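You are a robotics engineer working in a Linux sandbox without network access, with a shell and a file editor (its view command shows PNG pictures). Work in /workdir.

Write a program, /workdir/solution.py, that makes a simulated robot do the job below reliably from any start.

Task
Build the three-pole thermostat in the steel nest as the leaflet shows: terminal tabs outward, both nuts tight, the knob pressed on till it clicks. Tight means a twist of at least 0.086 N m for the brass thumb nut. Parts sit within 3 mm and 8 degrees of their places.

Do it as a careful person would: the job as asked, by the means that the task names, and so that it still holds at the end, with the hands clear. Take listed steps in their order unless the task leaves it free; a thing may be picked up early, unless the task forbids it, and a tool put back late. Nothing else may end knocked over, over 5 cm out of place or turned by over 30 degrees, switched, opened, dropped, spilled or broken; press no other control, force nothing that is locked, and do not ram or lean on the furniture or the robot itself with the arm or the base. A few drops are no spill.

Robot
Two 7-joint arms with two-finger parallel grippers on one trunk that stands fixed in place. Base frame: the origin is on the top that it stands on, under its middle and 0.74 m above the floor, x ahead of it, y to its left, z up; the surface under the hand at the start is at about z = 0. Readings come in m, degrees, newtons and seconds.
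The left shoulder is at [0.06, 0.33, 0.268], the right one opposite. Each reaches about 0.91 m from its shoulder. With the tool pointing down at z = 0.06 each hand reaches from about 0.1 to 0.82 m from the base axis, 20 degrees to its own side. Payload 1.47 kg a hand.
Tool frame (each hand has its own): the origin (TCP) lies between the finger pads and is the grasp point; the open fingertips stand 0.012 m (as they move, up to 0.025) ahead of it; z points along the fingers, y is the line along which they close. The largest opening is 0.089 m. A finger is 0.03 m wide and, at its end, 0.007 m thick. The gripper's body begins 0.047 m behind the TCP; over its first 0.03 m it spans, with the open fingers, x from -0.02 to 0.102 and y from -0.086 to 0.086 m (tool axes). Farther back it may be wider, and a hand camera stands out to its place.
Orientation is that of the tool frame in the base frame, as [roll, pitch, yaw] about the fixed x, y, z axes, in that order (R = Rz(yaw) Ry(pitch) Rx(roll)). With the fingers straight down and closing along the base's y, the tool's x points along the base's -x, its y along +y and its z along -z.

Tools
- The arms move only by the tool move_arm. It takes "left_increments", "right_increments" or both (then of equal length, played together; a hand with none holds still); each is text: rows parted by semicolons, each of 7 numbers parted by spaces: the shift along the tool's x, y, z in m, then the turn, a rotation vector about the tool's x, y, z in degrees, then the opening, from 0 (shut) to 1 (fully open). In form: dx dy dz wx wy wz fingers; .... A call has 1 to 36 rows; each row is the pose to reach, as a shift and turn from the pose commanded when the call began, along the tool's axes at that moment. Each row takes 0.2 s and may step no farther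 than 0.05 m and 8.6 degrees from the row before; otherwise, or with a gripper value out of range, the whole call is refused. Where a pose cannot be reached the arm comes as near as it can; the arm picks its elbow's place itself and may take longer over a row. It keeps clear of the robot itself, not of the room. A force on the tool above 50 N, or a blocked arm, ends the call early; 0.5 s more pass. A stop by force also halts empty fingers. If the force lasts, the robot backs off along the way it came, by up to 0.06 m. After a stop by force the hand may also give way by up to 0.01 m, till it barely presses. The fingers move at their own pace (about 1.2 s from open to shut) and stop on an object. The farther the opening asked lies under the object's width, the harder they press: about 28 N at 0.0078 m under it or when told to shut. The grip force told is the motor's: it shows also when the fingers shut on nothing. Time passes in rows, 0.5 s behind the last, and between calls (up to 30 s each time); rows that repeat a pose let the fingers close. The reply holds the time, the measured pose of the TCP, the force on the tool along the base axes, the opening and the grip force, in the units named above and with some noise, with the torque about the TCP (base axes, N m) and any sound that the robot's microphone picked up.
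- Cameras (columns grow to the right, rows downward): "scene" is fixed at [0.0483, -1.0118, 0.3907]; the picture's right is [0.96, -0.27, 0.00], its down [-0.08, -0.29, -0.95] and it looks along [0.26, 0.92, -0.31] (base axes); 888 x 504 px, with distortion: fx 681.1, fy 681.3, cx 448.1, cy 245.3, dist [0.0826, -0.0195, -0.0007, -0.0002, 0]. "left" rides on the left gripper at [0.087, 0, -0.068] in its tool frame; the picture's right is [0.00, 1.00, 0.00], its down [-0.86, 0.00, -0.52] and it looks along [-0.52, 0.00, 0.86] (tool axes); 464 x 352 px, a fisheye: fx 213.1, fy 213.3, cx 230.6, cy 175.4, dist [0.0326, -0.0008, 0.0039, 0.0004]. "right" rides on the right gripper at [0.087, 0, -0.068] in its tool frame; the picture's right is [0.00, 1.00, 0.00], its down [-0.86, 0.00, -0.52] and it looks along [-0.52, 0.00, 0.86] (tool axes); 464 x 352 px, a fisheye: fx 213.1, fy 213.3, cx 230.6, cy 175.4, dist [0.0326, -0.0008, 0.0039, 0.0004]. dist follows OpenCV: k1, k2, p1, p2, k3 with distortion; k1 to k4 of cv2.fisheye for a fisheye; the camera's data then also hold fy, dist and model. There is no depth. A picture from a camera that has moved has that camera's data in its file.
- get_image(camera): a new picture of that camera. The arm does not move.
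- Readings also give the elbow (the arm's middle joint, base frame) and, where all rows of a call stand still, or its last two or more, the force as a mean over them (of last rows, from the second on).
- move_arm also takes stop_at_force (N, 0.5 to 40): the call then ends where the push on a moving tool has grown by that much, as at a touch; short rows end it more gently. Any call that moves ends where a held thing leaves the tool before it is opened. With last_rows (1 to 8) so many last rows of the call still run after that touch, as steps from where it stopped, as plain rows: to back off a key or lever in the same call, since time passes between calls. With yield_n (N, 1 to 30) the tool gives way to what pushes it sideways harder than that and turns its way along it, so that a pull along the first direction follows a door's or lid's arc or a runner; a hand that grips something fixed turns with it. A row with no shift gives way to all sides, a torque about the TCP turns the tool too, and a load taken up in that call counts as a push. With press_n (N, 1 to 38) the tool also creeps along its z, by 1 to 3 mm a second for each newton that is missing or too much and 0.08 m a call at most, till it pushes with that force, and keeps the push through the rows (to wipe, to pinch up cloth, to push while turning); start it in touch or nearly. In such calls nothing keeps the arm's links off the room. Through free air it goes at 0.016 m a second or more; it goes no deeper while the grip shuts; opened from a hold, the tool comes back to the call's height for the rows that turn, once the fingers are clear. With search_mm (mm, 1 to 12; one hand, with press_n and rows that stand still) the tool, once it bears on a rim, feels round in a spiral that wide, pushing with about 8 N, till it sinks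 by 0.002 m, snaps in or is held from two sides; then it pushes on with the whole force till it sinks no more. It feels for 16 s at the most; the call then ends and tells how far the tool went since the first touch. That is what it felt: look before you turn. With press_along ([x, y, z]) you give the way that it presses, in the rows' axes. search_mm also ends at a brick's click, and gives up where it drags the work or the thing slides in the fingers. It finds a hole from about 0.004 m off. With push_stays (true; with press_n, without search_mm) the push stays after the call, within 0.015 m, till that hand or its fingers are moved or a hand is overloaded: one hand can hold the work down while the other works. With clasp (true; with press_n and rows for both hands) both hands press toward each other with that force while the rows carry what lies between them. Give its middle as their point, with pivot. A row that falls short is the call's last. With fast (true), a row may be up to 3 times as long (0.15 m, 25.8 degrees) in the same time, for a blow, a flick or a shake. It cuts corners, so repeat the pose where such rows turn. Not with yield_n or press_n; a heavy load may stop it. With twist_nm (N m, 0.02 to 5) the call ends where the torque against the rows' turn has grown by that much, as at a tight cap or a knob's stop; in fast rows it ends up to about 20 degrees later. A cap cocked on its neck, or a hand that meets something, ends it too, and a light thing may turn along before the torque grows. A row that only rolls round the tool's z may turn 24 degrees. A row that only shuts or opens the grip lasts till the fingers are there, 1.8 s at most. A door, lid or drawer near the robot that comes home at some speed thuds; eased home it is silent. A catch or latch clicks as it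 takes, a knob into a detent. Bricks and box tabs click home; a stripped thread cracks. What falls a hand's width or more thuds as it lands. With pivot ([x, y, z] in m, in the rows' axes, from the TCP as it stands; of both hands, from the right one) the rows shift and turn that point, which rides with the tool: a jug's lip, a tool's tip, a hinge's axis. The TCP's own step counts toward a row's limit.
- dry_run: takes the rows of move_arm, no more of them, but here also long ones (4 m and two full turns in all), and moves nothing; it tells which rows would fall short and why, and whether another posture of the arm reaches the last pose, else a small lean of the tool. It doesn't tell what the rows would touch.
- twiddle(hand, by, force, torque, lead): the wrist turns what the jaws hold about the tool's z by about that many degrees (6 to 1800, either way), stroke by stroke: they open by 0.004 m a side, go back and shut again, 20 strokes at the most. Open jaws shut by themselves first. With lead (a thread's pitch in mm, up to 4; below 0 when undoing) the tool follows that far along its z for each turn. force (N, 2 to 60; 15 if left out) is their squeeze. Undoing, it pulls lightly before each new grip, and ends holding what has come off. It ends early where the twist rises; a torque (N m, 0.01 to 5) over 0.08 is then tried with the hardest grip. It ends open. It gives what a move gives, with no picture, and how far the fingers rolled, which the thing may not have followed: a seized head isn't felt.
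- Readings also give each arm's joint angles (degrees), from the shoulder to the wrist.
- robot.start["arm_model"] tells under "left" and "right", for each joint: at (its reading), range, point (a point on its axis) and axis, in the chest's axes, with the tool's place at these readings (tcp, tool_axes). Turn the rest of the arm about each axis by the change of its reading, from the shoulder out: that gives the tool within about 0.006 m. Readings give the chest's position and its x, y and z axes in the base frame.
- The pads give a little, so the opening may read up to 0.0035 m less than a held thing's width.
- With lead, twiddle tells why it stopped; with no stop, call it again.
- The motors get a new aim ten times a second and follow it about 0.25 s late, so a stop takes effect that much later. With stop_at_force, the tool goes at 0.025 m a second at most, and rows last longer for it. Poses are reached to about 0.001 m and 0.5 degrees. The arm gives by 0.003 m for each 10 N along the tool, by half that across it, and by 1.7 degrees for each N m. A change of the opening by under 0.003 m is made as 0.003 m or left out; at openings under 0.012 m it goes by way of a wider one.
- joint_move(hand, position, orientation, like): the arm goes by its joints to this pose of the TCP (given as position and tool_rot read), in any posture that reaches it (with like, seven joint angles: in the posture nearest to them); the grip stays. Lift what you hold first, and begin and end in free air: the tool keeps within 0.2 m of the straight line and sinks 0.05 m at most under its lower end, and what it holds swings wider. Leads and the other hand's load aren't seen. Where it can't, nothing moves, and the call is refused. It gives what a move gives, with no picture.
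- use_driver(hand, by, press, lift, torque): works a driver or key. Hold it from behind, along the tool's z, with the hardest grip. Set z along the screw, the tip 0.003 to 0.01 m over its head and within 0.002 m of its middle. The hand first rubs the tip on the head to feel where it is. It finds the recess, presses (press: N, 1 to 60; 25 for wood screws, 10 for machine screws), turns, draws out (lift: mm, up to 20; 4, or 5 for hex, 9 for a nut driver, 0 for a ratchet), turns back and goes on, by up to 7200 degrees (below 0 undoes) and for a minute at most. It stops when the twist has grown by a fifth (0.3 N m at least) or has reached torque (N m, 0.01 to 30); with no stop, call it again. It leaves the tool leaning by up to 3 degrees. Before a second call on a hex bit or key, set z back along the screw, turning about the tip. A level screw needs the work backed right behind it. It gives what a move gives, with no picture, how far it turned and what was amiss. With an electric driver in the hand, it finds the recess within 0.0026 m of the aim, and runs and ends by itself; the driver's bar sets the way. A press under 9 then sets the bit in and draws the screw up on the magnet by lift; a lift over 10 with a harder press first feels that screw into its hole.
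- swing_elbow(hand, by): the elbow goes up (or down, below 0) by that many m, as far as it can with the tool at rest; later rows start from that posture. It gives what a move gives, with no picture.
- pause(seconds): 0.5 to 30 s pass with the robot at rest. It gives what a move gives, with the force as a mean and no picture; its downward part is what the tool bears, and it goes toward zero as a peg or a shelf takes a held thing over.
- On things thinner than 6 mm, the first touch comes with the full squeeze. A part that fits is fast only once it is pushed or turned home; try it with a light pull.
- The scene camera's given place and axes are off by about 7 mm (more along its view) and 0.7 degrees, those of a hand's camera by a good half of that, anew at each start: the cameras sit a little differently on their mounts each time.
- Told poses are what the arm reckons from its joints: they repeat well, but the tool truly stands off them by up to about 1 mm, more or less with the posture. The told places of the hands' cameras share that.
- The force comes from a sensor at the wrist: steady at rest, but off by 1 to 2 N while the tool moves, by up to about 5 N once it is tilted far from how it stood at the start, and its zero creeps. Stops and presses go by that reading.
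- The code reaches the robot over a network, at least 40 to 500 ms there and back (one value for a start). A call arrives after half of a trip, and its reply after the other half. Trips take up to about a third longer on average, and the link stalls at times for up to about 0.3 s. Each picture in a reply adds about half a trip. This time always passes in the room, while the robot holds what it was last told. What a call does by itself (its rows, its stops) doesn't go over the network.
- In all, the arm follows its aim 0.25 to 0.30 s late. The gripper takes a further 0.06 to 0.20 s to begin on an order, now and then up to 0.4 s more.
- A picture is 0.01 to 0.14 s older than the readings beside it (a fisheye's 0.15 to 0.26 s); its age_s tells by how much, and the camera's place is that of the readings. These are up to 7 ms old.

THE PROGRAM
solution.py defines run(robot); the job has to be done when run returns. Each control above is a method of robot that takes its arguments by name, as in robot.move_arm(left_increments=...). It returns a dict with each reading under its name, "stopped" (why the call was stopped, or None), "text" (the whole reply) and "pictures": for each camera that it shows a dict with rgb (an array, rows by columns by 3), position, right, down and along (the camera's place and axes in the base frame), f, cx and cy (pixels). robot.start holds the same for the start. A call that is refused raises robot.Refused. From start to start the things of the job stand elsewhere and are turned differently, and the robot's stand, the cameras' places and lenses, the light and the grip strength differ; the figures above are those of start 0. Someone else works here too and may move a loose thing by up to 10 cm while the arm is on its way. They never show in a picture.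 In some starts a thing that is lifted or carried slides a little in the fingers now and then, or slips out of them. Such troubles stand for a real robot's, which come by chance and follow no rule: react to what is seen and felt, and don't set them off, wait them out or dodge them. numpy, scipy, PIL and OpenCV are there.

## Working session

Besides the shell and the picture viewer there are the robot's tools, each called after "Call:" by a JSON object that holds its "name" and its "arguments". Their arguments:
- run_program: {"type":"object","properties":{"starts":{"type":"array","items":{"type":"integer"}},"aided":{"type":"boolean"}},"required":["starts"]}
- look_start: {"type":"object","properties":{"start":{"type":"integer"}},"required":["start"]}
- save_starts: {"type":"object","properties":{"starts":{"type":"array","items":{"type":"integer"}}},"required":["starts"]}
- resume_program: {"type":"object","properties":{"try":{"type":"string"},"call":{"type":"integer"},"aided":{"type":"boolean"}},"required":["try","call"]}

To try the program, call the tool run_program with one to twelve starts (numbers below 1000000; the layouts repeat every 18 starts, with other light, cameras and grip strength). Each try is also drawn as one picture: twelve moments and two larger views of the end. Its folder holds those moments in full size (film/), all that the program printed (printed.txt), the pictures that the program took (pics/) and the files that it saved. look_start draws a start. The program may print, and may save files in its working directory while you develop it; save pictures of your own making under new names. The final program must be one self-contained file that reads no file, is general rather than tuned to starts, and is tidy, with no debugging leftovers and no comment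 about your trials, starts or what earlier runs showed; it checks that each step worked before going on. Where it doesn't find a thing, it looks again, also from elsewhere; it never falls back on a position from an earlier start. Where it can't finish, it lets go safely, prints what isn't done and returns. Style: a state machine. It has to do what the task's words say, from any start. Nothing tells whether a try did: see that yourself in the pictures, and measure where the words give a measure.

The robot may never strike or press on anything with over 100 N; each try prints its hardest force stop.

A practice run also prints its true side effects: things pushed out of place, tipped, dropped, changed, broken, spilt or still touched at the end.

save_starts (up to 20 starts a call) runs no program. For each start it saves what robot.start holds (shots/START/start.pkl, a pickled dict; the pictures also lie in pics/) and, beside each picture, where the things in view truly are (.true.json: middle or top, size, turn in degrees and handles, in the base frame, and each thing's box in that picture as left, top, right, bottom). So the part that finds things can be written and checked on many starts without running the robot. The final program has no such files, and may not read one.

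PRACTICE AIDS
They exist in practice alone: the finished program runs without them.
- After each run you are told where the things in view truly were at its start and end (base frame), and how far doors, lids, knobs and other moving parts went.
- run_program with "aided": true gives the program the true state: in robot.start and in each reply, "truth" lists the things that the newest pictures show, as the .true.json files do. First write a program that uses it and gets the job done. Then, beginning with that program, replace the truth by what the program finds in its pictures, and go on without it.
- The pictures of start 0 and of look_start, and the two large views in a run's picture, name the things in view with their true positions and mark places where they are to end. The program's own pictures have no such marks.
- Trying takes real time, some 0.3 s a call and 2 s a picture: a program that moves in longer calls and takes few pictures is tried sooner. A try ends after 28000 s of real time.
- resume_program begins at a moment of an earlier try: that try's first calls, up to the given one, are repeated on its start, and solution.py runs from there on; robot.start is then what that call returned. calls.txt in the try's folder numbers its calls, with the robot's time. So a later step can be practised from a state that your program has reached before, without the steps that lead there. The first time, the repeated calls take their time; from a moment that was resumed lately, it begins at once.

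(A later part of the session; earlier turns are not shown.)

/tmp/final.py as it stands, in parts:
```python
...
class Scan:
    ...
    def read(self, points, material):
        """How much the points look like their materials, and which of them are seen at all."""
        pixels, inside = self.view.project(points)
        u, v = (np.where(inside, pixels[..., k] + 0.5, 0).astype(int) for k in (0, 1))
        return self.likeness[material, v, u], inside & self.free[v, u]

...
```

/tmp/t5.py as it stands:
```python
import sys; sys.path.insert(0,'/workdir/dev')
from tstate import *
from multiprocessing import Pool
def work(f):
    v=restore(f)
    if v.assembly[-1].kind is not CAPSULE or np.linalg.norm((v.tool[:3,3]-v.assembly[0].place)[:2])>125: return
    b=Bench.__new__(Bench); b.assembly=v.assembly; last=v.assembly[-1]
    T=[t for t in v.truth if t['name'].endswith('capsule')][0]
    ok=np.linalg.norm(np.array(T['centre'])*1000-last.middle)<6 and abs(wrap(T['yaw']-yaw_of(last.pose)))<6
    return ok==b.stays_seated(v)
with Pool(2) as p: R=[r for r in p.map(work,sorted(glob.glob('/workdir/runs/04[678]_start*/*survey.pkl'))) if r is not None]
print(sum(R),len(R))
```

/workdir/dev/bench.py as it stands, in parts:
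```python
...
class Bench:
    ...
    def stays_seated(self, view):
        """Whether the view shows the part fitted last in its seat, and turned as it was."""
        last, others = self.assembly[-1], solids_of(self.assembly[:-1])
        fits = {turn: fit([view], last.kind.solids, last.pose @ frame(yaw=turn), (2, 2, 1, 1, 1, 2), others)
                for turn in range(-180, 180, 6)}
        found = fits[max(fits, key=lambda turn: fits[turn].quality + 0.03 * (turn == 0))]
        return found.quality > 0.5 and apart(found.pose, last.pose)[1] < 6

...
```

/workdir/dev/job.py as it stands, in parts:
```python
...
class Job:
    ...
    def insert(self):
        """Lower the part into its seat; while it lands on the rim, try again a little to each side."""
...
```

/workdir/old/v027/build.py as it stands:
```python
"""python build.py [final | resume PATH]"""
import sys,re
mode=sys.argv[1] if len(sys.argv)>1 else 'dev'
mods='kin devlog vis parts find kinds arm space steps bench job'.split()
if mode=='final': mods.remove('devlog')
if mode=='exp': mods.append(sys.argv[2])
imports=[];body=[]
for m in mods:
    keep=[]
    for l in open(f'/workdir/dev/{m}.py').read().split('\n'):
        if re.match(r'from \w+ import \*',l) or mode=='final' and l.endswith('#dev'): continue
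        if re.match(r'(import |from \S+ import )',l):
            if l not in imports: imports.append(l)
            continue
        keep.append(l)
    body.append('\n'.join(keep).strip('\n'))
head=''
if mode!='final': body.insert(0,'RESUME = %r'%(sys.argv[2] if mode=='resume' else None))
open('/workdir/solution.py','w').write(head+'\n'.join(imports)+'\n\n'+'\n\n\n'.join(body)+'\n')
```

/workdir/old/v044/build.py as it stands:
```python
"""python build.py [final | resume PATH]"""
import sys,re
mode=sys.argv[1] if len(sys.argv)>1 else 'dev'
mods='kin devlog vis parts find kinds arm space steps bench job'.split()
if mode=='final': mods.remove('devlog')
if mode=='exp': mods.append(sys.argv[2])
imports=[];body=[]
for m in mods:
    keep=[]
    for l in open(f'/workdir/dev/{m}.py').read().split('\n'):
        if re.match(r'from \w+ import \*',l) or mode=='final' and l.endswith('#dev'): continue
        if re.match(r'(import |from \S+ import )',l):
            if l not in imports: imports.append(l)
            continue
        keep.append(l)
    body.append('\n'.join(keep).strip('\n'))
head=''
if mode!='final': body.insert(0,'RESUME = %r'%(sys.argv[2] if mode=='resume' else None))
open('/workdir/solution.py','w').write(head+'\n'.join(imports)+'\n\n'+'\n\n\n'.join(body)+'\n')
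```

```bash
cd /workdir/dev; python - <<'EOF'
import sys; sys.path.insert(0,'/tmp')
s=open('bench.py').read()
s=s.replace("""        found = fits[max(fits, key=lambda turn: fits[turn].quality + 0.03 * (turn == 0))]
""","""        found = fits[max(fits, key=lambda turn: fits[turn].count * (fits[turn].quality + 0.03 * (turn == 0)))]
""")
open('bench.py','w').write(s)
EOF
OMP_NUM_THREADS=1 python /tmp/t5.py; cat bench.py | sed -n 1,251p
```

```text
36 36
from steps import *
from contextlib import contextmanager
from itertools import chain, islice
from scipy.spatial import KDTree

CLEAR, UPSET_RADIUS, NEST_RADIUS, DRAG = 0.85, 200.0, 85.0, 28.0

Plan = namedtuple("Plan", "cost arm thing grip hold opening goal turn")
Plan.__doc__ = """How a thing is taken ('hold' is the tool's pose in its frame) and the pose that it is brought to.
'turn' is its yaw in its seat, or None if the goal is a place on the mat. Without a grip the thing is dragged."""


def is_near(places, others, distance):
    """Whether the place, or each of the places, lies within the distance of any of the others."""
    offsets = places[..., None, :2] - np.reshape(others, (-1, 3))[:, :2]
    return np.any(np.linalg.norm(offsets, axis=-1) < distance, axis=-1)


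def reach_of(view):
    return min(500.0, 2.0 * view.eye[2])


def leaflet_probes():
    """The leaflet's lower margin and the mat before it and beside its corners."""
    slope, x = np.array([0, np.cos(np.radians(55)), np.sin(np.radians(55))]), np.linspace(-1, 1, 24)
    groups = [(np.outer(200 * x, X) + 9 * slope, PAPER, 1), (np.outer(200 * x, X) - 9 * Y, MAT, 1)]
    for side in SIDES:
        groups += [(np.outer(201 * side + 3 * x, X) + np.outer(12 + 6 * x, slope), PAPER, 0.4),
                   (np.outer(221 * side + 4 * x, X) + np.outer(-1 + 0 * x, Y), MAT, 0.4)]
    return Probes(groups)


def find_nest(views):
    found = []
    for view in views:
        scan = Scan(view, [])
        found += [scan.examine(NEST, pose, []) for pose in scan.candidates(NEST, [], 800)]
    return max((thing for thing in found if thing.score > SURE), key=lambda thing: thing.score, default=None)


def find_leaflet(views, nest):
    """The nest's pose with its y toward the leaflet, and the leaflet's pose; None if that is not seen."""
    probes, scans, best = leaflet_probes(), [Scan(view, []) for view in views], (0, None)
    places = np.array(list(product(np.arange(-180, 181, 6), np.arange(140, 301, 5), [0])), float)
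    for scan in scans:
        scan.likeness[PAPER] = scan.likeness[[PAPER, MATERIALS.index("steel"), MATERIALS.index("silver")]].max(0)
    for half_turn, yaw in product((0, 180), (-5, -2.5, 0, 2.5, 5)):
        turned = nest.pose @ frame(yaw=half_turn)
        points = apply(turned, places[:, None] + probes.points @ rot(Z, yaw).T)
        scores = np.array([probes.score(*scan.read(points, probes.material)) for scan in scans])
        totals = scores.sum(0) * (scores.max(0) > CLEAR)
        if totals.max() > best[0]:
            best = totals.max(), (turned, turned @ frame(places[np.argmax(totals)], yaw))
    log("leaflet", best[0], best[1] and to_twist(inv(best[1][0]) @ best[1][1]))  #dev
    return best[1]


def find_load(view, load, width, others):
    """Where the held thing is; it may have slid down in the fingers."""
    about, slack = view.tool @ frame((0, 0, fingertip(width) - 3)), (0.3, 0.3, 2, 0.2, 0.7, 0.5)
    held, reaches = view.tool @ load.pose, (6, 4, 3, 2, 2)
    fits = {slide: fit([view], load.kind.solids, raised(held, -slide), slack, others, about, reaches)
            for slide in (0, 4, 8)}
    return fits[max(fits, key=lambda slide: fits[slide].quality - 0.02 * slide)]


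class Bench:
    """What is known of the bench: the furniture, the assembly so far and the loose things."""

    def __init__(self, arms):
        self.arms, self.assembly, self.loose = arms, [], []
        self.columns = [solid for arm in arms for solid in arm.column]
        self.furniture, self.furniture_cloud = [], np.zeros((0, 3))
        self.furnish(mast_model())
        self.spots, self.seen_from = np.zeros((0, 3)), np.zeros(0)
        self.shunned, self.upsets, self.suspects, self.inspected = [], [], [], []

    def furnish(self, solids):
        self.furniture += solids
        self.furniture_cloud = surface(self.furniture, 18.0)

    def lay_out(self, nest_pose, leaflet_pose):
        """Take in where the nest and the furniture stand, and list the spots where a part might lie."""
        self.assembly = [Thing(NEST, nest_pose)]
        self.furnish(placed(leaflet_model(), leaflet_pose) + placed(board_model(), nest_pose))
        spots = apply(nest_pose, list(product(np.arange(-600, 601, 40), np.arange(-400, 401, 40), [8])))
        reach = np.min([np.linalg.norm((spots - arm.chain.shoulder)[:, :2], axis=1) for arm in self.arms], axis=0)
        free = gaps(self.fixed_solids, spots, 30) > 14
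        self.spots = spots[free & (reach < 880) & (spots[:, 0] > -30)]
        self.seen_from = np.full(len(self.spots), np.inf)
        for arm in self.arms:
            arm.rest, arm.parked = self.resting_posture(arm), False

    def resting_posture(self, arm):
        """A posture in which the arm waits, drawn in and away from the nest."""
        shoulder, options = arm.chain.shoulder, []
        space = Space(arm, self.nest.cloud, self.furniture_cloud, self.other(arm).chain.shoulder[None])
        for outward, turn, height in product(range(-30, 51, 10), (0, 90, -90), (300, 370)):
            bearing = outward * np.sign(shoulder[1])
            tool = pointing_down(shoulder * (1, 1, 0) + 280 * rot(Z, bearing) @ X + height * Z, bearing + turn)
            cost, joints = space.cost(tool, FULL_OPENING, 0)
            x, y, _ = apply(inv(self.nest.pose), tool[:3, 3])
            cost += abs(turn) / 30 + height / 20 - outward / 3 + max(0, 400 - np.hypot(x, y)) / 3
            options.append((cost if y < 340 else np.inf, joints))
        cost, joints = min(options, key=lambda option: option[0])
        return joints if np.isfinite(cost) else arm.joints

    @property
    def nest(self):
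        return self.assembly[0]

    @property
    def fixed_solids(self):
        return self.furniture + self.columns + solids_of(self.assembly)

    @property
    def trays(self):
        return [thing for thing in self.loose if thing.kind in TRAYS]

    @property
    def parts(self):
        return [thing for thing in self.loose if thing.kind in PARTS]

    @property
    def wanted(self):
        return [kind for kind in PARTS if len(self.fitted(kind)) < kind.count]

    def fitted(self, kind):
        return [thing for thing in self.assembly if thing.kind is kind]

    def other(self, arm):
        return self.arms[1 - self.arms.index(arm)]

    def space(self, arm, without=(), travelling=False):
        """The room for an arm to work in while the other rests, or to travel in now, clear above the assembly."""
        clouds, other = [thing.cloud for thing in self.assembly + self.loose if thing not in without], self.other(arm)
        if travelling:
            top = max(thing.cloud[:, 2].max() for thing in self.assembly)
            clouds.append(surface(placed([box("unknown", span(110), span(110), (0, top))], self.nest.pose), 9.0))
        limbs = surface(other.solids(other.joints if travelling else other.rest), 25.0)
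        return Space(arm, np.concatenate(clouds), self.furniture_cloud, limbs, 8.0 * travelling)

    def seat(self, step):
        """Where the step's part is to sit, also if what takes it is still to come."""
        bases = self.fitted(step.base)
        return (bases[0].pose if bases else self.seat(step_for(step.base))) @ step.seat

    def from_nest(self, places):
        return np.linalg.norm((places - self.nest.place)[..., :2], axis=-1)

    def take_away(self, taken):
        """Strike a thing off the list, and whatever else was thought to lie in its place."""
        self.loose = self.trays + [thing for thing in self.parts if gaps(taken.solids, thing.cloud, 5).min() > 0]

    @contextmanager
    def leaving_out(self, thing):
        """The bench as it will be once the thing has been taken."""
        loose, self.loose = self.loose, [other for other in self.loose if other is not thing]
        yield
        self.loose = loose

    def forget(self, place, radius):
        """Count the spots round a place as not yet seen."""
        self.seen_from[is_near(self.spots, [place], radius)] = np.inf

    def upset(self, kind, place):
        """Note that a part may have fallen near this place."""
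        self.upsets.append((kind, place))
        self.inspected = [other for other in self.inspected if not is_near(other, [place], UPSET_RADIUS)]

    def is_upset(self, places, radius=UPSET_RADIUS):
        return is_near(places, [place for _, place in self.upsets], radius)

    def is_clear(self, thing):
        """Whether a part has been seen well enough to be sure how it lies."""
        return (thing.score > CLEAR or thing.fallen or not self.is_upset(thing.place)
                or is_near(thing.place, self.inspected, 6))

    def expect(self, kind):
        """The places where a missing part is likeliest; the spots round them count as not yet seen.
        A large part that fell over the nest may hang on the assembly, where it hardly stands out."""
        upsets = [place for other, place in self.upsets if other is kind]
        if not kind.small and is_near(self.nest.place, upsets, NEST_RADIUS):
            self.suspects += [apply(self.nest.pose, (0, 22 * side, 30)) for side in SIDES]
        homes = [tray.place for tray in self.trays if tray.kind.solids[0].material == kind.home]
        for place in upsets + homes:
            self.forget(place, UPSET_RADIUS if upsets else 90)
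        return upsets + homes or [self.nest.place]

    def in_the_way(self, arm, view):
        other = self.other(arm)
        return other.solids(other.joints) + (placed(arm.load.solids, view.tool) if arm.load else [])

    def take_in(self, arm, view, expected=None):
        """Bring the list of loose things up to date with a view; returns the expected one as it shows there."""
        self.loose = [thing for thing in self.loose if thing is not expected]
        fallen = [thing for thing in self.loose if thing.fallen]
        scan, reach = Scan(view, self.fixed_solids + self.in_the_way(arm, view) + solids_of(fallen)), reach_of(view)
        seen = np.all([scan.shows(self.spots + 22 * offset, reach) for offset in (X, Y, -X, -Y)], axis=0)
        self.seen_from[seen] = np.minimum(self.seen_from, np.linalg.norm(self.spots - view.eye, axis=1))[seen]
        self.merge(scan, TRAYS, [], reach)
        scan.cover([solid for tray in self.trays for solid in tray.solids[1:]])
        self.loose = self.trays + [thing for thing in self.parts if thing.kind in self.wanted]
        found = self.merge(scan, self.wanted, self.trays, reach)
        return expected and self.find_again(scan, expected, found)

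    def find_again(self, scan, expected, found):
        for thing in found:
            if np.linalg.norm(thing.place - expected.place) < 0.5 * expected.kind.radius + 10:
                return thing if thing.kind is expected.kind else None
        thing = scan.examine(expected.kind, expected.pose, self.trays)
        log("second look", show([thing]), thing.info)  #dev
        if thing.score < 0.8 * SURE:
            return None
        self.loose.append(thing)
        return thing

    def add_suspects(self, arm, view, kind):
        """List whatever looks like a fallen part of this kind and is not known as something else."""
        known = [thing for thing in self.parts if self.is_clear(thing)]
        scan = Scan(view, self.furniture + arm.column + self.in_the_way(arm, view) + solids_of(known))
        for place in scan.patches(kind, self.trays + self.assembly, reach_of(view)):
            listed = self.inspected + self.suspects + [thing.middle for thing in known]
            is_new = not is_near(place, listed, 0.5 * kind.radius + 5)
            if is_new and self.is_upset(place) and is_near(place, self.spots, 90):
                self.suspects.append(place)

    def study(self, spot, kind, views):
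        """Replace what was thought to lie at the spot by what the views show there: this kind or one like it."""
        replaced = [thing for thing in self.parts if is_near(thing.middle, [spot], 6 if self.is_clear(thing) else 14)]
        self.loose = [thing for thing in self.loose if thing not in replaced]
        others, supports = solids_of(self.parts), self.trays + self.assembly
        kinds = [other for other in self.wanted if other.solids[0].material == kind.solids[0].material]
        overhead = [solid for solid in solids_of(supports) if solid.pose[2, 3] > spot[2] + 20]
        scans = [Scan(view, others + overhead + self.furniture + self.columns) for view in views]
        thing = scans and find_anyhow(scans, kinds, spot, supports, others + solids_of(supports))
        log("studied", spot, len(views), thing and (show([thing]), tilt_of(thing.pose).round(), thing.middle))  #dev
        if not thing or thing.score < 0.55 or gaps(solids_of(self.assembly), thing.middle[None], 5)[0] < 1:
            self.loose += [thing for thing in replaced if thing.score > 0.75 and not thing.fallen]
            return
        if thing.kind is NUT and any(old.fallen and old.pose[:3, 2] @ thing.pose[:3, 2] < 0 for old in replaced):
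            thing.pose = thing.pose @ OTHER_FACE
        floor = floor_under(thing.place[None], self.trays)[0][0]
        thing.fallen = tilt_of(thing.pose) > (7 if thing.kind.small else 4) or thing.place[2] > floor + 3
        thing.pixel = 0.7
        if not thing.fallen:
            thing.pose = frame((*thing.middle[:2], floor), yaw_of(thing.pose))
        self.take_away(thing)
        self.loose.append(thing)
        self.inspected.append(thing.place)
```

```bash
cd /workdir/dev; cat bench.py | sed -n 296,490p
```

```text
    def next_spot(self, hints):
        """The spot nearest to the hints that has not been seen well, and a height to look at it from."""
        if not np.any(self.seen_from > 320):
            self.forget(self.nest.place, np.inf)
        closely = self.is_upset(self.spots) | np.all(self.seen_from <= 470)
        unseen = self.seen_from > np.where(closely, 320, 470)
        distance = np.min([np.linalg.norm(self.spots - hint, axis=1) for hint in hints], axis=0)
        nearest = np.argmin(np.where(unseen, distance, np.inf))
        self.seen_from[is_near(self.spots, [self.spots[nearest]], 60)] = 320
        return self.spots[nearest], 160 if closely[nearest] else 250

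    def over_nest(self, arm, height):
        """A pose over the empty nest, with the fingers closing along its length if they can."""
        space, options = self.space(arm), []
        for yaw in range(0, 360, 15):
            tool = self.nest.pose @ pointing_down(10 * rot(Z, yaw) @ X + height * Z, yaw)
            cost, joints = space.cost(tool, FULL_OPENING, 0)
            if np.isfinite(cost) and not self.is_shunned(arm, tool):
                options.append((cost + self.effort(arm, tool, joints) + abs(wrap(yaw - 90, 180)), tool))
        if not options:
            raise Trouble(f"the {arm.name} hand does not reach the nest")
        return min(options, key=lambda option: option[0])[1]

    def is_shunned(self, arm, tool):
        """Whether the arm has already failed at this pose."""
        return any(arm is other and np.linalg.norm((tool - pose)[:2, 3]) < 25 and apart(tool, pose)[1] < 12
                   for other, pose in self.shunned)

    def effort(self, arm, tool, joints):
        """The cost of getting an arm from where it is to a posture."""
        change = np.linalg.norm(tool[:2, 3] - arm.pose[:2, 3]) / 30 + apart(tool, arm.pose)[1] / 12
        crossing = max(0, -tool[1, 3] * np.sign(arm.chain.shoulder[1]) - 120) / 8
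        return min(change, 15) + abs(joints[6] - arm.joints[6]) / 30 + crossing + 15 * arm.parked

    def viewpoint(self, spot, height, turn=0.0):
        """An arm and a pose from which it sees the spot well, or None."""
        for leans in ((0,), (25, -20), (45,)):
            options = []
            for arm in self.arms:
                space = self.space(arm)
                for yaw, lean in product(np.arange(0, 360, 30.0) + turn, leans):
                    tool = pointing_down(spot, yaw, lean) @ frame((0, 0, -height))
                    cost, joints = space.cost(tool, FULL_OPENING, 0)
                    if np.isfinite(cost) and not self.is_shunned(arm, tool):
                        options.append((cost + self.effort(arm, tool, joints), arm, tool))
            if options:
                return min(options, key=lambda option: option[0])[1:]
        return None

    def close_up(self, spot, nearest, eyes):
        """An arm and a pose from which it sees the spot from near by and from another side than the eyes, or None."""
        options = []
        for arm in self.arms:
            space = self.space(arm)
            for yaw, lean, distance in product(range(0, 360, 20), (-20, 0), (nearest, nearest + 55)):
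                tool = pointing_down(spot + 5 * Z, yaw, lean) @ frame((0, 0, -distance))
                cost, joints = space.cost(tool, FULL_OPENING, 0)
                turn = min([120] + [abs(wrap(yaw - np.degrees(np.arctan2(*(eye - spot)[1::-1])))) for eye in eyes])
                if np.isfinite(cost) and turn > 30 and not self.is_shunned(arm, tool):
                    options.append((cost + 2 * self.effort(arm, tool, joints) + lean + distance - turn, arm, tool))
        return min(options, key=lambda option: option[0])[1:] if options else None

    def picks(self, thing, grips, leans):
        """All ways to take the thing, as plans that lack their goal."""
        for arm in self.arms:
            space = self.space(arm, without=[thing])
            for grip, lean in product(grips, leans):
                for yaw, (slack, extra) in product(grip.yaws, ((14, 0), (7, 15))):
                    hold, opening = tool_for(grip, yaw, lean), min(grip.width + slack, FULL_OPENING)
                    tool = thing.pose @ hold
                    grazes = lean and gaps(placed(hand_volume(opening), hold), thing.kind.cloud, 5).min() < 0.3
                    if grazes or self.is_shunned(arm, tool):
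                        continue
                    cost, joints = space.cost(tool, opening, max(60, thing.kind.height + 25 - grip.tip))
                    if np.isfinite(cost):
                        cost += extra + abs(lean) + self.effort(arm, tool, joints)
                        yield Plan(cost, arm, thing, grip, hold, opening, None, None), joints, space

    def plan(self, step, things):
        """The best plan for one of the things: to its seat if that can be done, else to a handier place."""
        things = sorted(things, key=lambda thing: -thing.score)
        standing, fallen = ([thing for thing in things if thing.fallen == flag] for flag in (False, True))
        for plans in ((self.plan_to_seat(step, thing) for thing in standing if thing.kind is step.kind),
                      (self.plan_to_shift(step, thing) for thing in standing[:3]),
                      map(self.plan_to_right, fallen),
                      (self.plan_to_shift(step, thing) for thing in fallen if tilt_of(thing.pose) < 25),
                      map(self.plan_to_drag, things[:3])):
            plans = [plan for plan in plans if plan]
            if plans:
                return min(plans, key=lambda plan: plan.cost - 60 * plan.thing.score)
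        return None

    def plan_to_seat(self, step, thing):
        """The easiest way to take the thing and seat it in the same grip, or None."""
        seat, plans = self.seat(step), []
        for turn in range(0, 360, step.kind.period or 90):
            grip = step.grip._replace(shift=step.grip.shift * np.cos(np.radians(turn)))
            for plan, joints, space in self.picks(thing, [grip], (0,)):
                yaw = turn if step.kind.period else turn + yaw_of(pointing_down(Z, 0) @ inv(plan.hold))
                goal = seat @ frame(yaw=yaw)
                cost, end = space.cost(raised(goal @ plan.hold, step.short + 1), grip.width + step.release, 80)
                if np.isfinite(cost) and not self.is_shunned(plan.arm, goal @ plan.hold):
                    cost += plan.cost + abs(end[6] - joints[6]) / 12 + 20 * (turn % 180 > 0)
                    plans.append(plan._replace(cost=cost, goal=goal, turn=yaw))
        return min(plans, key=lambda plan: plan.cost, default=None)

    def plan_to_shift(self, step, thing):
        """The easiest way to take the thing anyhow and put it where it can be taken properly, or None."""
        step = step if thing.kind is step.kind else step_for(thing.kind)
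        for leans in ((0,), (15, -15, 30, -30), (-36, -42, 45)):
            picks = [plan._replace(cost=plan.cost + extra)
                     for grips, extra in (([step.grip], 0), (SPARE_GRIPS[thing.kind], 25))
                     for plan, _, _ in self.picks(thing, grips, leans)]
            for plan in sorted(picks, key=lambda plan: plan.cost)[:4]:
                for goal in islice(self.free_places(plan, rot(Z, yaw_of(thing.pose))), 8):
                    with self.leaving_out(thing):
                        if self.plan_to_seat(step, Thing(thing.kind, goal)):
                            return plan._replace(goal=goal)
        return None

    def plan_to_right(self, thing):
        """The easiest way to take a fallen thing to the bare mat: nearer to upright, or where that can be done next."""
        plans = self.pinch_plans(thing)
        first = next(plans, None)
        if first and first.cost > NO_GAIN and can_gain(Thing(thing.kind, first.goal)):
            for plan in islice(chain([first], plans), 0, 48, 2):
                with self.leaving_out(thing):
                    onward = next(self.pinch_plans(Thing(thing.kind, plan.goal, fallen=True), NO_GAIN), None)
                if onward:
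                    return plan
        return first

    def pinch_plans(self, thing, dearest=np.inf):
        """The ways to pinch a fallen thing and put it on the bare mat, the best first."""
        spaces = [self.space(arm, without=[thing]) for arm in self.arms]
        floor = floor_under(thing.place[None], self.trays)[0][0]
        for slack in (9, 4):
            options = []
            grips = [grip for grip in pinches(thing, spaces[0].things, floor, slack) if grip[0] < dearest]
            for (cost, tool, width, rotation), space in product(grips, spaces):
                opening = min(width + slack, FULL_OPENING)
                awkward, joints = space.cost(tool, opening, 50)
                if np.isfinite(awkward) and not self.is_shunned(space.arm, tool):
                    cost += awkward / 2 + self.effort(space.arm, tool, joints) + 4 * (width + slack - opening)
                    grip, hold = Grip(ALL_ROUND, width, 0), inv(thing.pose) @ tool
                    options.append((Plan(cost, space.arm, thing, grip, hold, opening, None, None), rotation))
            options.sort(key=lambda option: option[0].cost)
            for gains in (True, False):
                for plan, rotation in [option for option in options if (option[0].cost < NO_GAIN) == gains][:16]:
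                    yield from (plan._replace(goal=goal) for goal in self.free_places(plan, rotation))

    def plan_to_drag(self, thing):
        """The easiest way to put the shut fingertips on the thing and draw it toward more room, or None."""
        heights, points = thing.cloud[:, 2], self.space(self.arms[0], without=[thing]).things
        top = thing.cloud[heights > heights.max() - 1].mean(0)
        tree = KDTree(points[points[:, 2] > heights.min() + 3, :2])
        ways = DRAG * rot(Z, np.arange(0, 360, 30.0)) @ X
        room = np.min([tree.query((top + k * ways)[:, :2])[0] / k for k in (0.5, 1)], axis=0)
        room[is_near(top + ways, [pose[:3, 3] for _, pose in self.shunned], DRAG - 6)] /= 4
        way, plans = ways[np.argmax(room)], []
        for arm in self.arms:
            space = self.space(arm, without=[thing] + [other for other in self.parts if other.fallen])
            for yaw, shift in product(range(0, 360, 15), (0, 12, -12, 17, -17)):
                tool = pointing_down(top - Z, yaw) @ frame((shift, 0, -fingertip(0)))
                cost, joints = space.cost(tool, 0, 50)
                if np.isfinite(cost) and not self.is_shunned(arm, tool):
                    cost += space.cost(frame(way) @ tool, 0, 50)[0] + self.effort(arm, tool, joints) + abs(shift)
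                    plans.append(Plan(cost, arm, thing, None, inv(thing.pose) @ tool, 0, frame(way) @ thing.pose, None))
        return min((plan for plan in plans if np.isfinite(plan.cost)), key=lambda plan: plan.cost, default=None)

    def free_places(self, plan, rotation):
        """Poses on the bare mat, the handiest first, in which the plan's grip can put its thing down."""
        kind, space = plan.thing.kind, self.space(plan.arm, without=[plan.thing])
        spots = self.spots[np.isfinite(self.seen_from)] * (1, 1, 0)
        obstacles = np.concatenate([space.things, surface(self.fixed_solids, 18.0)])
        room = KDTree(obstacles[obstacles[:, 2] < 250, :2]).query(spots[:, :2])[0] - kind.radius
        room[self.from_nest(spots) < 110 + kind.radius] = 0
        costs = np.linalg.norm(spots - plan.thing.place, axis=1) + self.from_nest(spots)
        reach = np.linalg.norm((spots - plan.arm.chain.shoulder)[:, :2], axis=1)
        costs += 3 * abs(reach - 450) + 5 * np.maximum(230 - spots[:, 0], 0) - 8 * np.minimum(room, 60)
        costs += 200 * self.is_upset(spots, 30 + 1.5 * kind.radius)
        for _ in range(8):
            if room.max() < 25:
                return
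            spot = spots[np.argmin(np.where(room < 25, np.inf, costs))]
            room[is_near(spots, [spot], 60)] = 0
            goals = [kind.resting(spot, rot(Z, turn) @ rotation) for turn in range(-135, 181, 45)]
            options = [(space.cost(goal @ plan.hold, plan.opening, 70)[0] + apart(goal, plan.thing.pose)[1] / 10, goal)
                       for goal in goals]
            yield from (goal for cost, goal in sorted(options, key=lambda option: option[0])
                        if cost < 75 and not self.is_shunned(plan.arm, goal @ plan.hold))
```

```bash
cd /workdir/dev; cat xrec.py; cat xtop.py | head -50; cat tany.py; cat build.py
```

```text
from job import *
DROPS = {}
MOST_TRIES["search"] = 10
_find_leaflet = find_leaflet
def find_leaflet(views, nest):
    return _find_leaflet(views, nest) if len(views) > 8 else None
class Dropper(Job):
    def carry(self):
        arm, bench, rng = self.arm, self.bench, self.rng
        if DROPS.get(self.step.name) and arm.load.kind is self.step.kind and self.plan.turn is not None:
            mode = DROPS.pop(self.step.name)
            if mode == "seat":
                super().carry()
                arm.go(frame(rot(Z, rng.uniform(0, 360)) @ X * rng.uniform(0, 35) + Z * rng.uniform(12, 25)) @ arm.aim)
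                way = unit((arm.aim[:3, 3] - self.source[:3, 3]) * (1, 1, 0)) / 3
            else:
                arm.go(raised(arm.aim, rng.uniform(95, 135) - arm.aim[2, 3]))
                way = (bench.nest.place - arm.aim[:3, 3]) * (1, 1, 0); far = np.linalg.norm(way); way = rot(Z, rng.uniform(-30, 30)) @ way / far
                if mode == "mid":
                    arm.go(frame(way * rng.uniform(0.3, 1) * np.clip(far - 110, 1, 200)) @ arm.aim)
                else:
                    way = Z / 2
            arm.opening = arm.width + rng.choice([4, 12])
            log("DROPPING", self.step.name, mode, arm.aim[:3, 3])
            arm.move(line(arm.aim, frame(way * 30) @ arm.aim @ frame(yaw=rng.uniform(-10, 10)), 16))
            arm.grip(0)
            raise Trouble("let go on purpose")
        return super().carry()
    def go_on(self):
        log("DONE", self.step.name, dict(self.tries))
        return super().go_on()
    def give_up(self):
        log("give_up", self.step.name, dict(self.tries))
        if self.arm.load or self.step.kind in (BODY, BRACKET, YOKE):
            return super().give_up()
        self.todo.pop(0); self.bench.shunned.clear(); self.bench.suspects.clear(); self.tries.clear(); self.hints = []
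        return self.choose
def run(robot):
    DEV["file"] = open("log.txt", "w"); DEV["most"] = 4200
    job = Dropper(robot); DEV["job"] = job
    job.rng = rng = np.random.default_rng(int(robot.start["right_joint angles"][0] * 10) % 1000 + 7)
    for name in ("terminal 1", "terminal 5", "bridge 2", str(rng.choice(["yoke", "capsule", "bracket"])), "nut 1", "nut 2", "knob"):
        DROPS[name] = str(rng.choice(["source", "mid", "seat"]))
    log("DROPS", DROPS)
    job.run(job.orient)
from job import *
MOST_TRIES["search"] = 10
class Toppler(Job):
    def grasp(self):
        bench, thing = self.bench, self.plan.thing
        if self.plan.turn is None:
            return super().grasp()
        log("DONE", self.step.name, dict(self.tries))
        self.tries.clear(); bench.shunned.clear()
        grip, lean = (Grip(ALONG, 6, 17), -36) if thing.kind is BRACKET else (Grip(ALONG, 8.5, 40, 35), -20)
        options = []
        for plan, _, space in bench.picks(thing, [grip], (lean,)) if self.rounds else []:
            for spot in bench.spots[np.argsort(np.linalg.norm(bench.spots - thing.place, axis=1))[:40:3]]:
                if bench.from_nest(spot) < 170 or np.linalg.norm(space.things[:, :2] - spot[:2], axis=1).min() < 90: continue
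                for yaw in range(0, 360, 30):
                    tool = pointing_down(spot * (1, 1, 0) + 70 * Z, yaw, 68)
                    tool = raised(tool, 6 - min(lowest(placed(hand_volume(FULL_OPENING), tool)), apply(tool @ inv(plan.hold), thing.kind.cloud)[:, 2].min()))
                    cost = space.cost(tool, FULL_OPENING, 60)[0]
                    if np.isfinite(cost): options.append((cost + plan.cost + np.linalg.norm(spot - thing.place) / 10, plan, tool))
        if not options:
            self.todo = []
            return self.choose
        self.rounds -= 1
        _, self.plan, tool = min(options, key=lambda o: o[0])
        self.bring(self.plan.arm, raised(thing.pose @ self.plan.hold, 75), self.plan.opening)
        super().grasp()
        arm = self.arm
        self.bring(arm, raised(tool, 50), 0); arm.go(tool)
        log("DROPPING", thing.kind.name, arm.aim[:3, 3], tilt_of(arm.aim @ arm.load.pose))
        arm.grip(arm.width + 30)
        self.miss(thing.kind, (arm.aim @ arm.load.pose)[:3, 3])
        arm.load = None
        arm.go(arm.aim @ frame((0, 0, -45)))
        arm.go(raised(arm.aim, 70))
        return self.recover
    def give_up(self):
        log("give_up", self.step.name, dict(self.tries))
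        return super().give_up()
def run(robot):
    DEV["file"] = open("log.txt", "w"); DEV["most"] = 1800
    job = Toppler(robot); DEV["job"] = job
    job.rng = rng = np.random.default_rng(int(robot.start["right_joint angles"][0] * 10) % 1000 + 7)
    job.todo = [step_for([BRACKET, BRACKET, BODY][rng.integers(3)])]; job.rounds = 2
    job.run(job.orient)
from dropdata import *
from multiprocessing import Pool
import sys
def work(c):
    kind=KINDS[c['name']]; views=[restore(f) for f in c['near'] or [c['fell']]]; v=views[-1]
    trays=[t for t in v.loose if t.kind in TRAYS]
    near=[t for t in v.loose if t.kind not in TRAYS and t.score>0.85 and np.linalg.norm(t.place-c['p'])>16+0.5*kind.radius]
    supports=trays+v.assembly; others=solids_of(near)
    rng=np.random.default_rng(1); t0=time.time()
    spot=c['p']+rng.uniform(-4,4,3); spot[2]=c['truth']['foot_top_z'][0]*1000+rng.uniform(-3,3)
    kinds=[k for k in PARTS if k.solids[0].material==kind.solids[0].material and k is not BODY]
    th=find_anyhow([Scan(w,others) for w in views],kinds,spot,supports,others+solids_of(supports))
    mid=(kind.cloud.max(0)+kind.cloud.min(0))/2
    txt='%s %s true %d got %s %.0f off %s q %.2f views %d %.0fs'%(c['tag'],c['name'][:4],c['truth']['tilt'],th.kind.name[:4],tilt_of(th.pose),(apply(th.pose,mid)-c['p']).round(1),th.score,len(views),time.time()-t0)
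    ims=[overlay(w,th.solids,others+solids_of(supports),150) for w in views]
    while len(ims)<3: ims.append(np.zeros_like(ims[0]))
    cv2.putText(ims[0],c['tag'],(2,12),0,0.45,(255,255,255),1)
    return txt,ims,(c['tag'],th.kind.name,th.pose,th.score,c['near'][-1] if c['near'] else c['fell'])
if __name__=='__main__':
    cv2.setNumThreads(1)
    cs=[c for c in cases() if c['name'] in sys.argv[1].split(',')]
    with Pool(2) as p: R=p.map(work,cs)
    for t,*_ in R: print(t)
    pickle.dump([r[2] for r in R],open('/tmp/any_%s.pkl'%sys.argv[1][:4],'wb'))
    cv2.imwrite('/tmp/o.png',grid([i for _,ims,_ in R for i in ims],12))
"""python build.py [final | exp MODULE]"""
import sys,re
mode=sys.argv[1] if len(sys.argv)>1 else 'dev'
mods='kin devlog vis parts find kinds arm space steps bench job'.split()
TITLES=dict(kin='Geometry and kinematics',vis='Solids, and fitting their outlines to pictures',parts='The shapes of the parts, the hand and the furniture',
  find='Finding things in a picture',arm='Moving one arm',space='Keeping clear of things',steps="The leaflet's steps and the grips for them",
  bench='What lies where, and how to fetch it',job='The job')
HEAD='''"""Build the three-pole thermostat in the steel nest.

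The hand cameras find the nest, the leaflet and the parts by fitting models of their shapes to the pictures. Each part
is then fetched, lined up over its seat by sight, lowered into it by touch and checked, in the leaflet's order.
The class Job at the end is the state machine. Lengths are in millimetres, angles in degrees, forces in newtons,
and poses are 4 x 4 matrices in the base frame.
"""
'''
if mode=='final': mods.remove('devlog')
if mode=='exp': mods.append(sys.argv[2])
imports=[];body=[]
for m in mods:
    keep=[]
    for l in open(f'/workdir/dev/{m}.py').read().split('\n'):
        if re.match(r'from \w+ import \*',l) or mode=='final' and l.endswith('#dev'): continue
        if re.match(r'(import |from \S+ import )',l):
            if l not in imports: imports.append(l)
            continue
        keep.append(l)
    text='\n'.join(keep).strip('\n')
    if m in TITLES: text=('# ---- %s '%TITLES[m]).ljust(120,'-')+'\n\n'+text
    body.append(text)
if mode=='final':
    imports=['from collections import Counter, namedtuple','from contextlib import contextmanager, suppress','from dataclasses import dataclass','from functools import cached_property','from itertools import chain, islice, product','',
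             'import cv2','import numpy as np','from scipy import ndimage','from scipy.spatial import KDTree','from scipy.spatial.transform import Rotation']
else: body.insert(0,'RESUME = None')
open(sys.argv[2] if mode=='final' and len(sys.argv)>2 else '/workdir/solution.py','w').write(HEAD+'\n'.join(imports)+'\n\n'+'\n\n\n'.join(body)+'\n')
```

```bash
cd /workdir/dev; python build.py final; python /tmp/lint.py /workdir/solution.py; wc /workdir/solution.py; mkdir -p /workdir/old/v049; cp *.py /workdir/old/v049/
```

```text
unused top []
unused methods []
unused attrs {'__doc__'}
undefined top side
long [] lines 2367
['# Each material against the bench mat: log lightness, log red/green, log blue/green, then the spread of each.']
  2367  14860 122480 /workdir/solution.py
```

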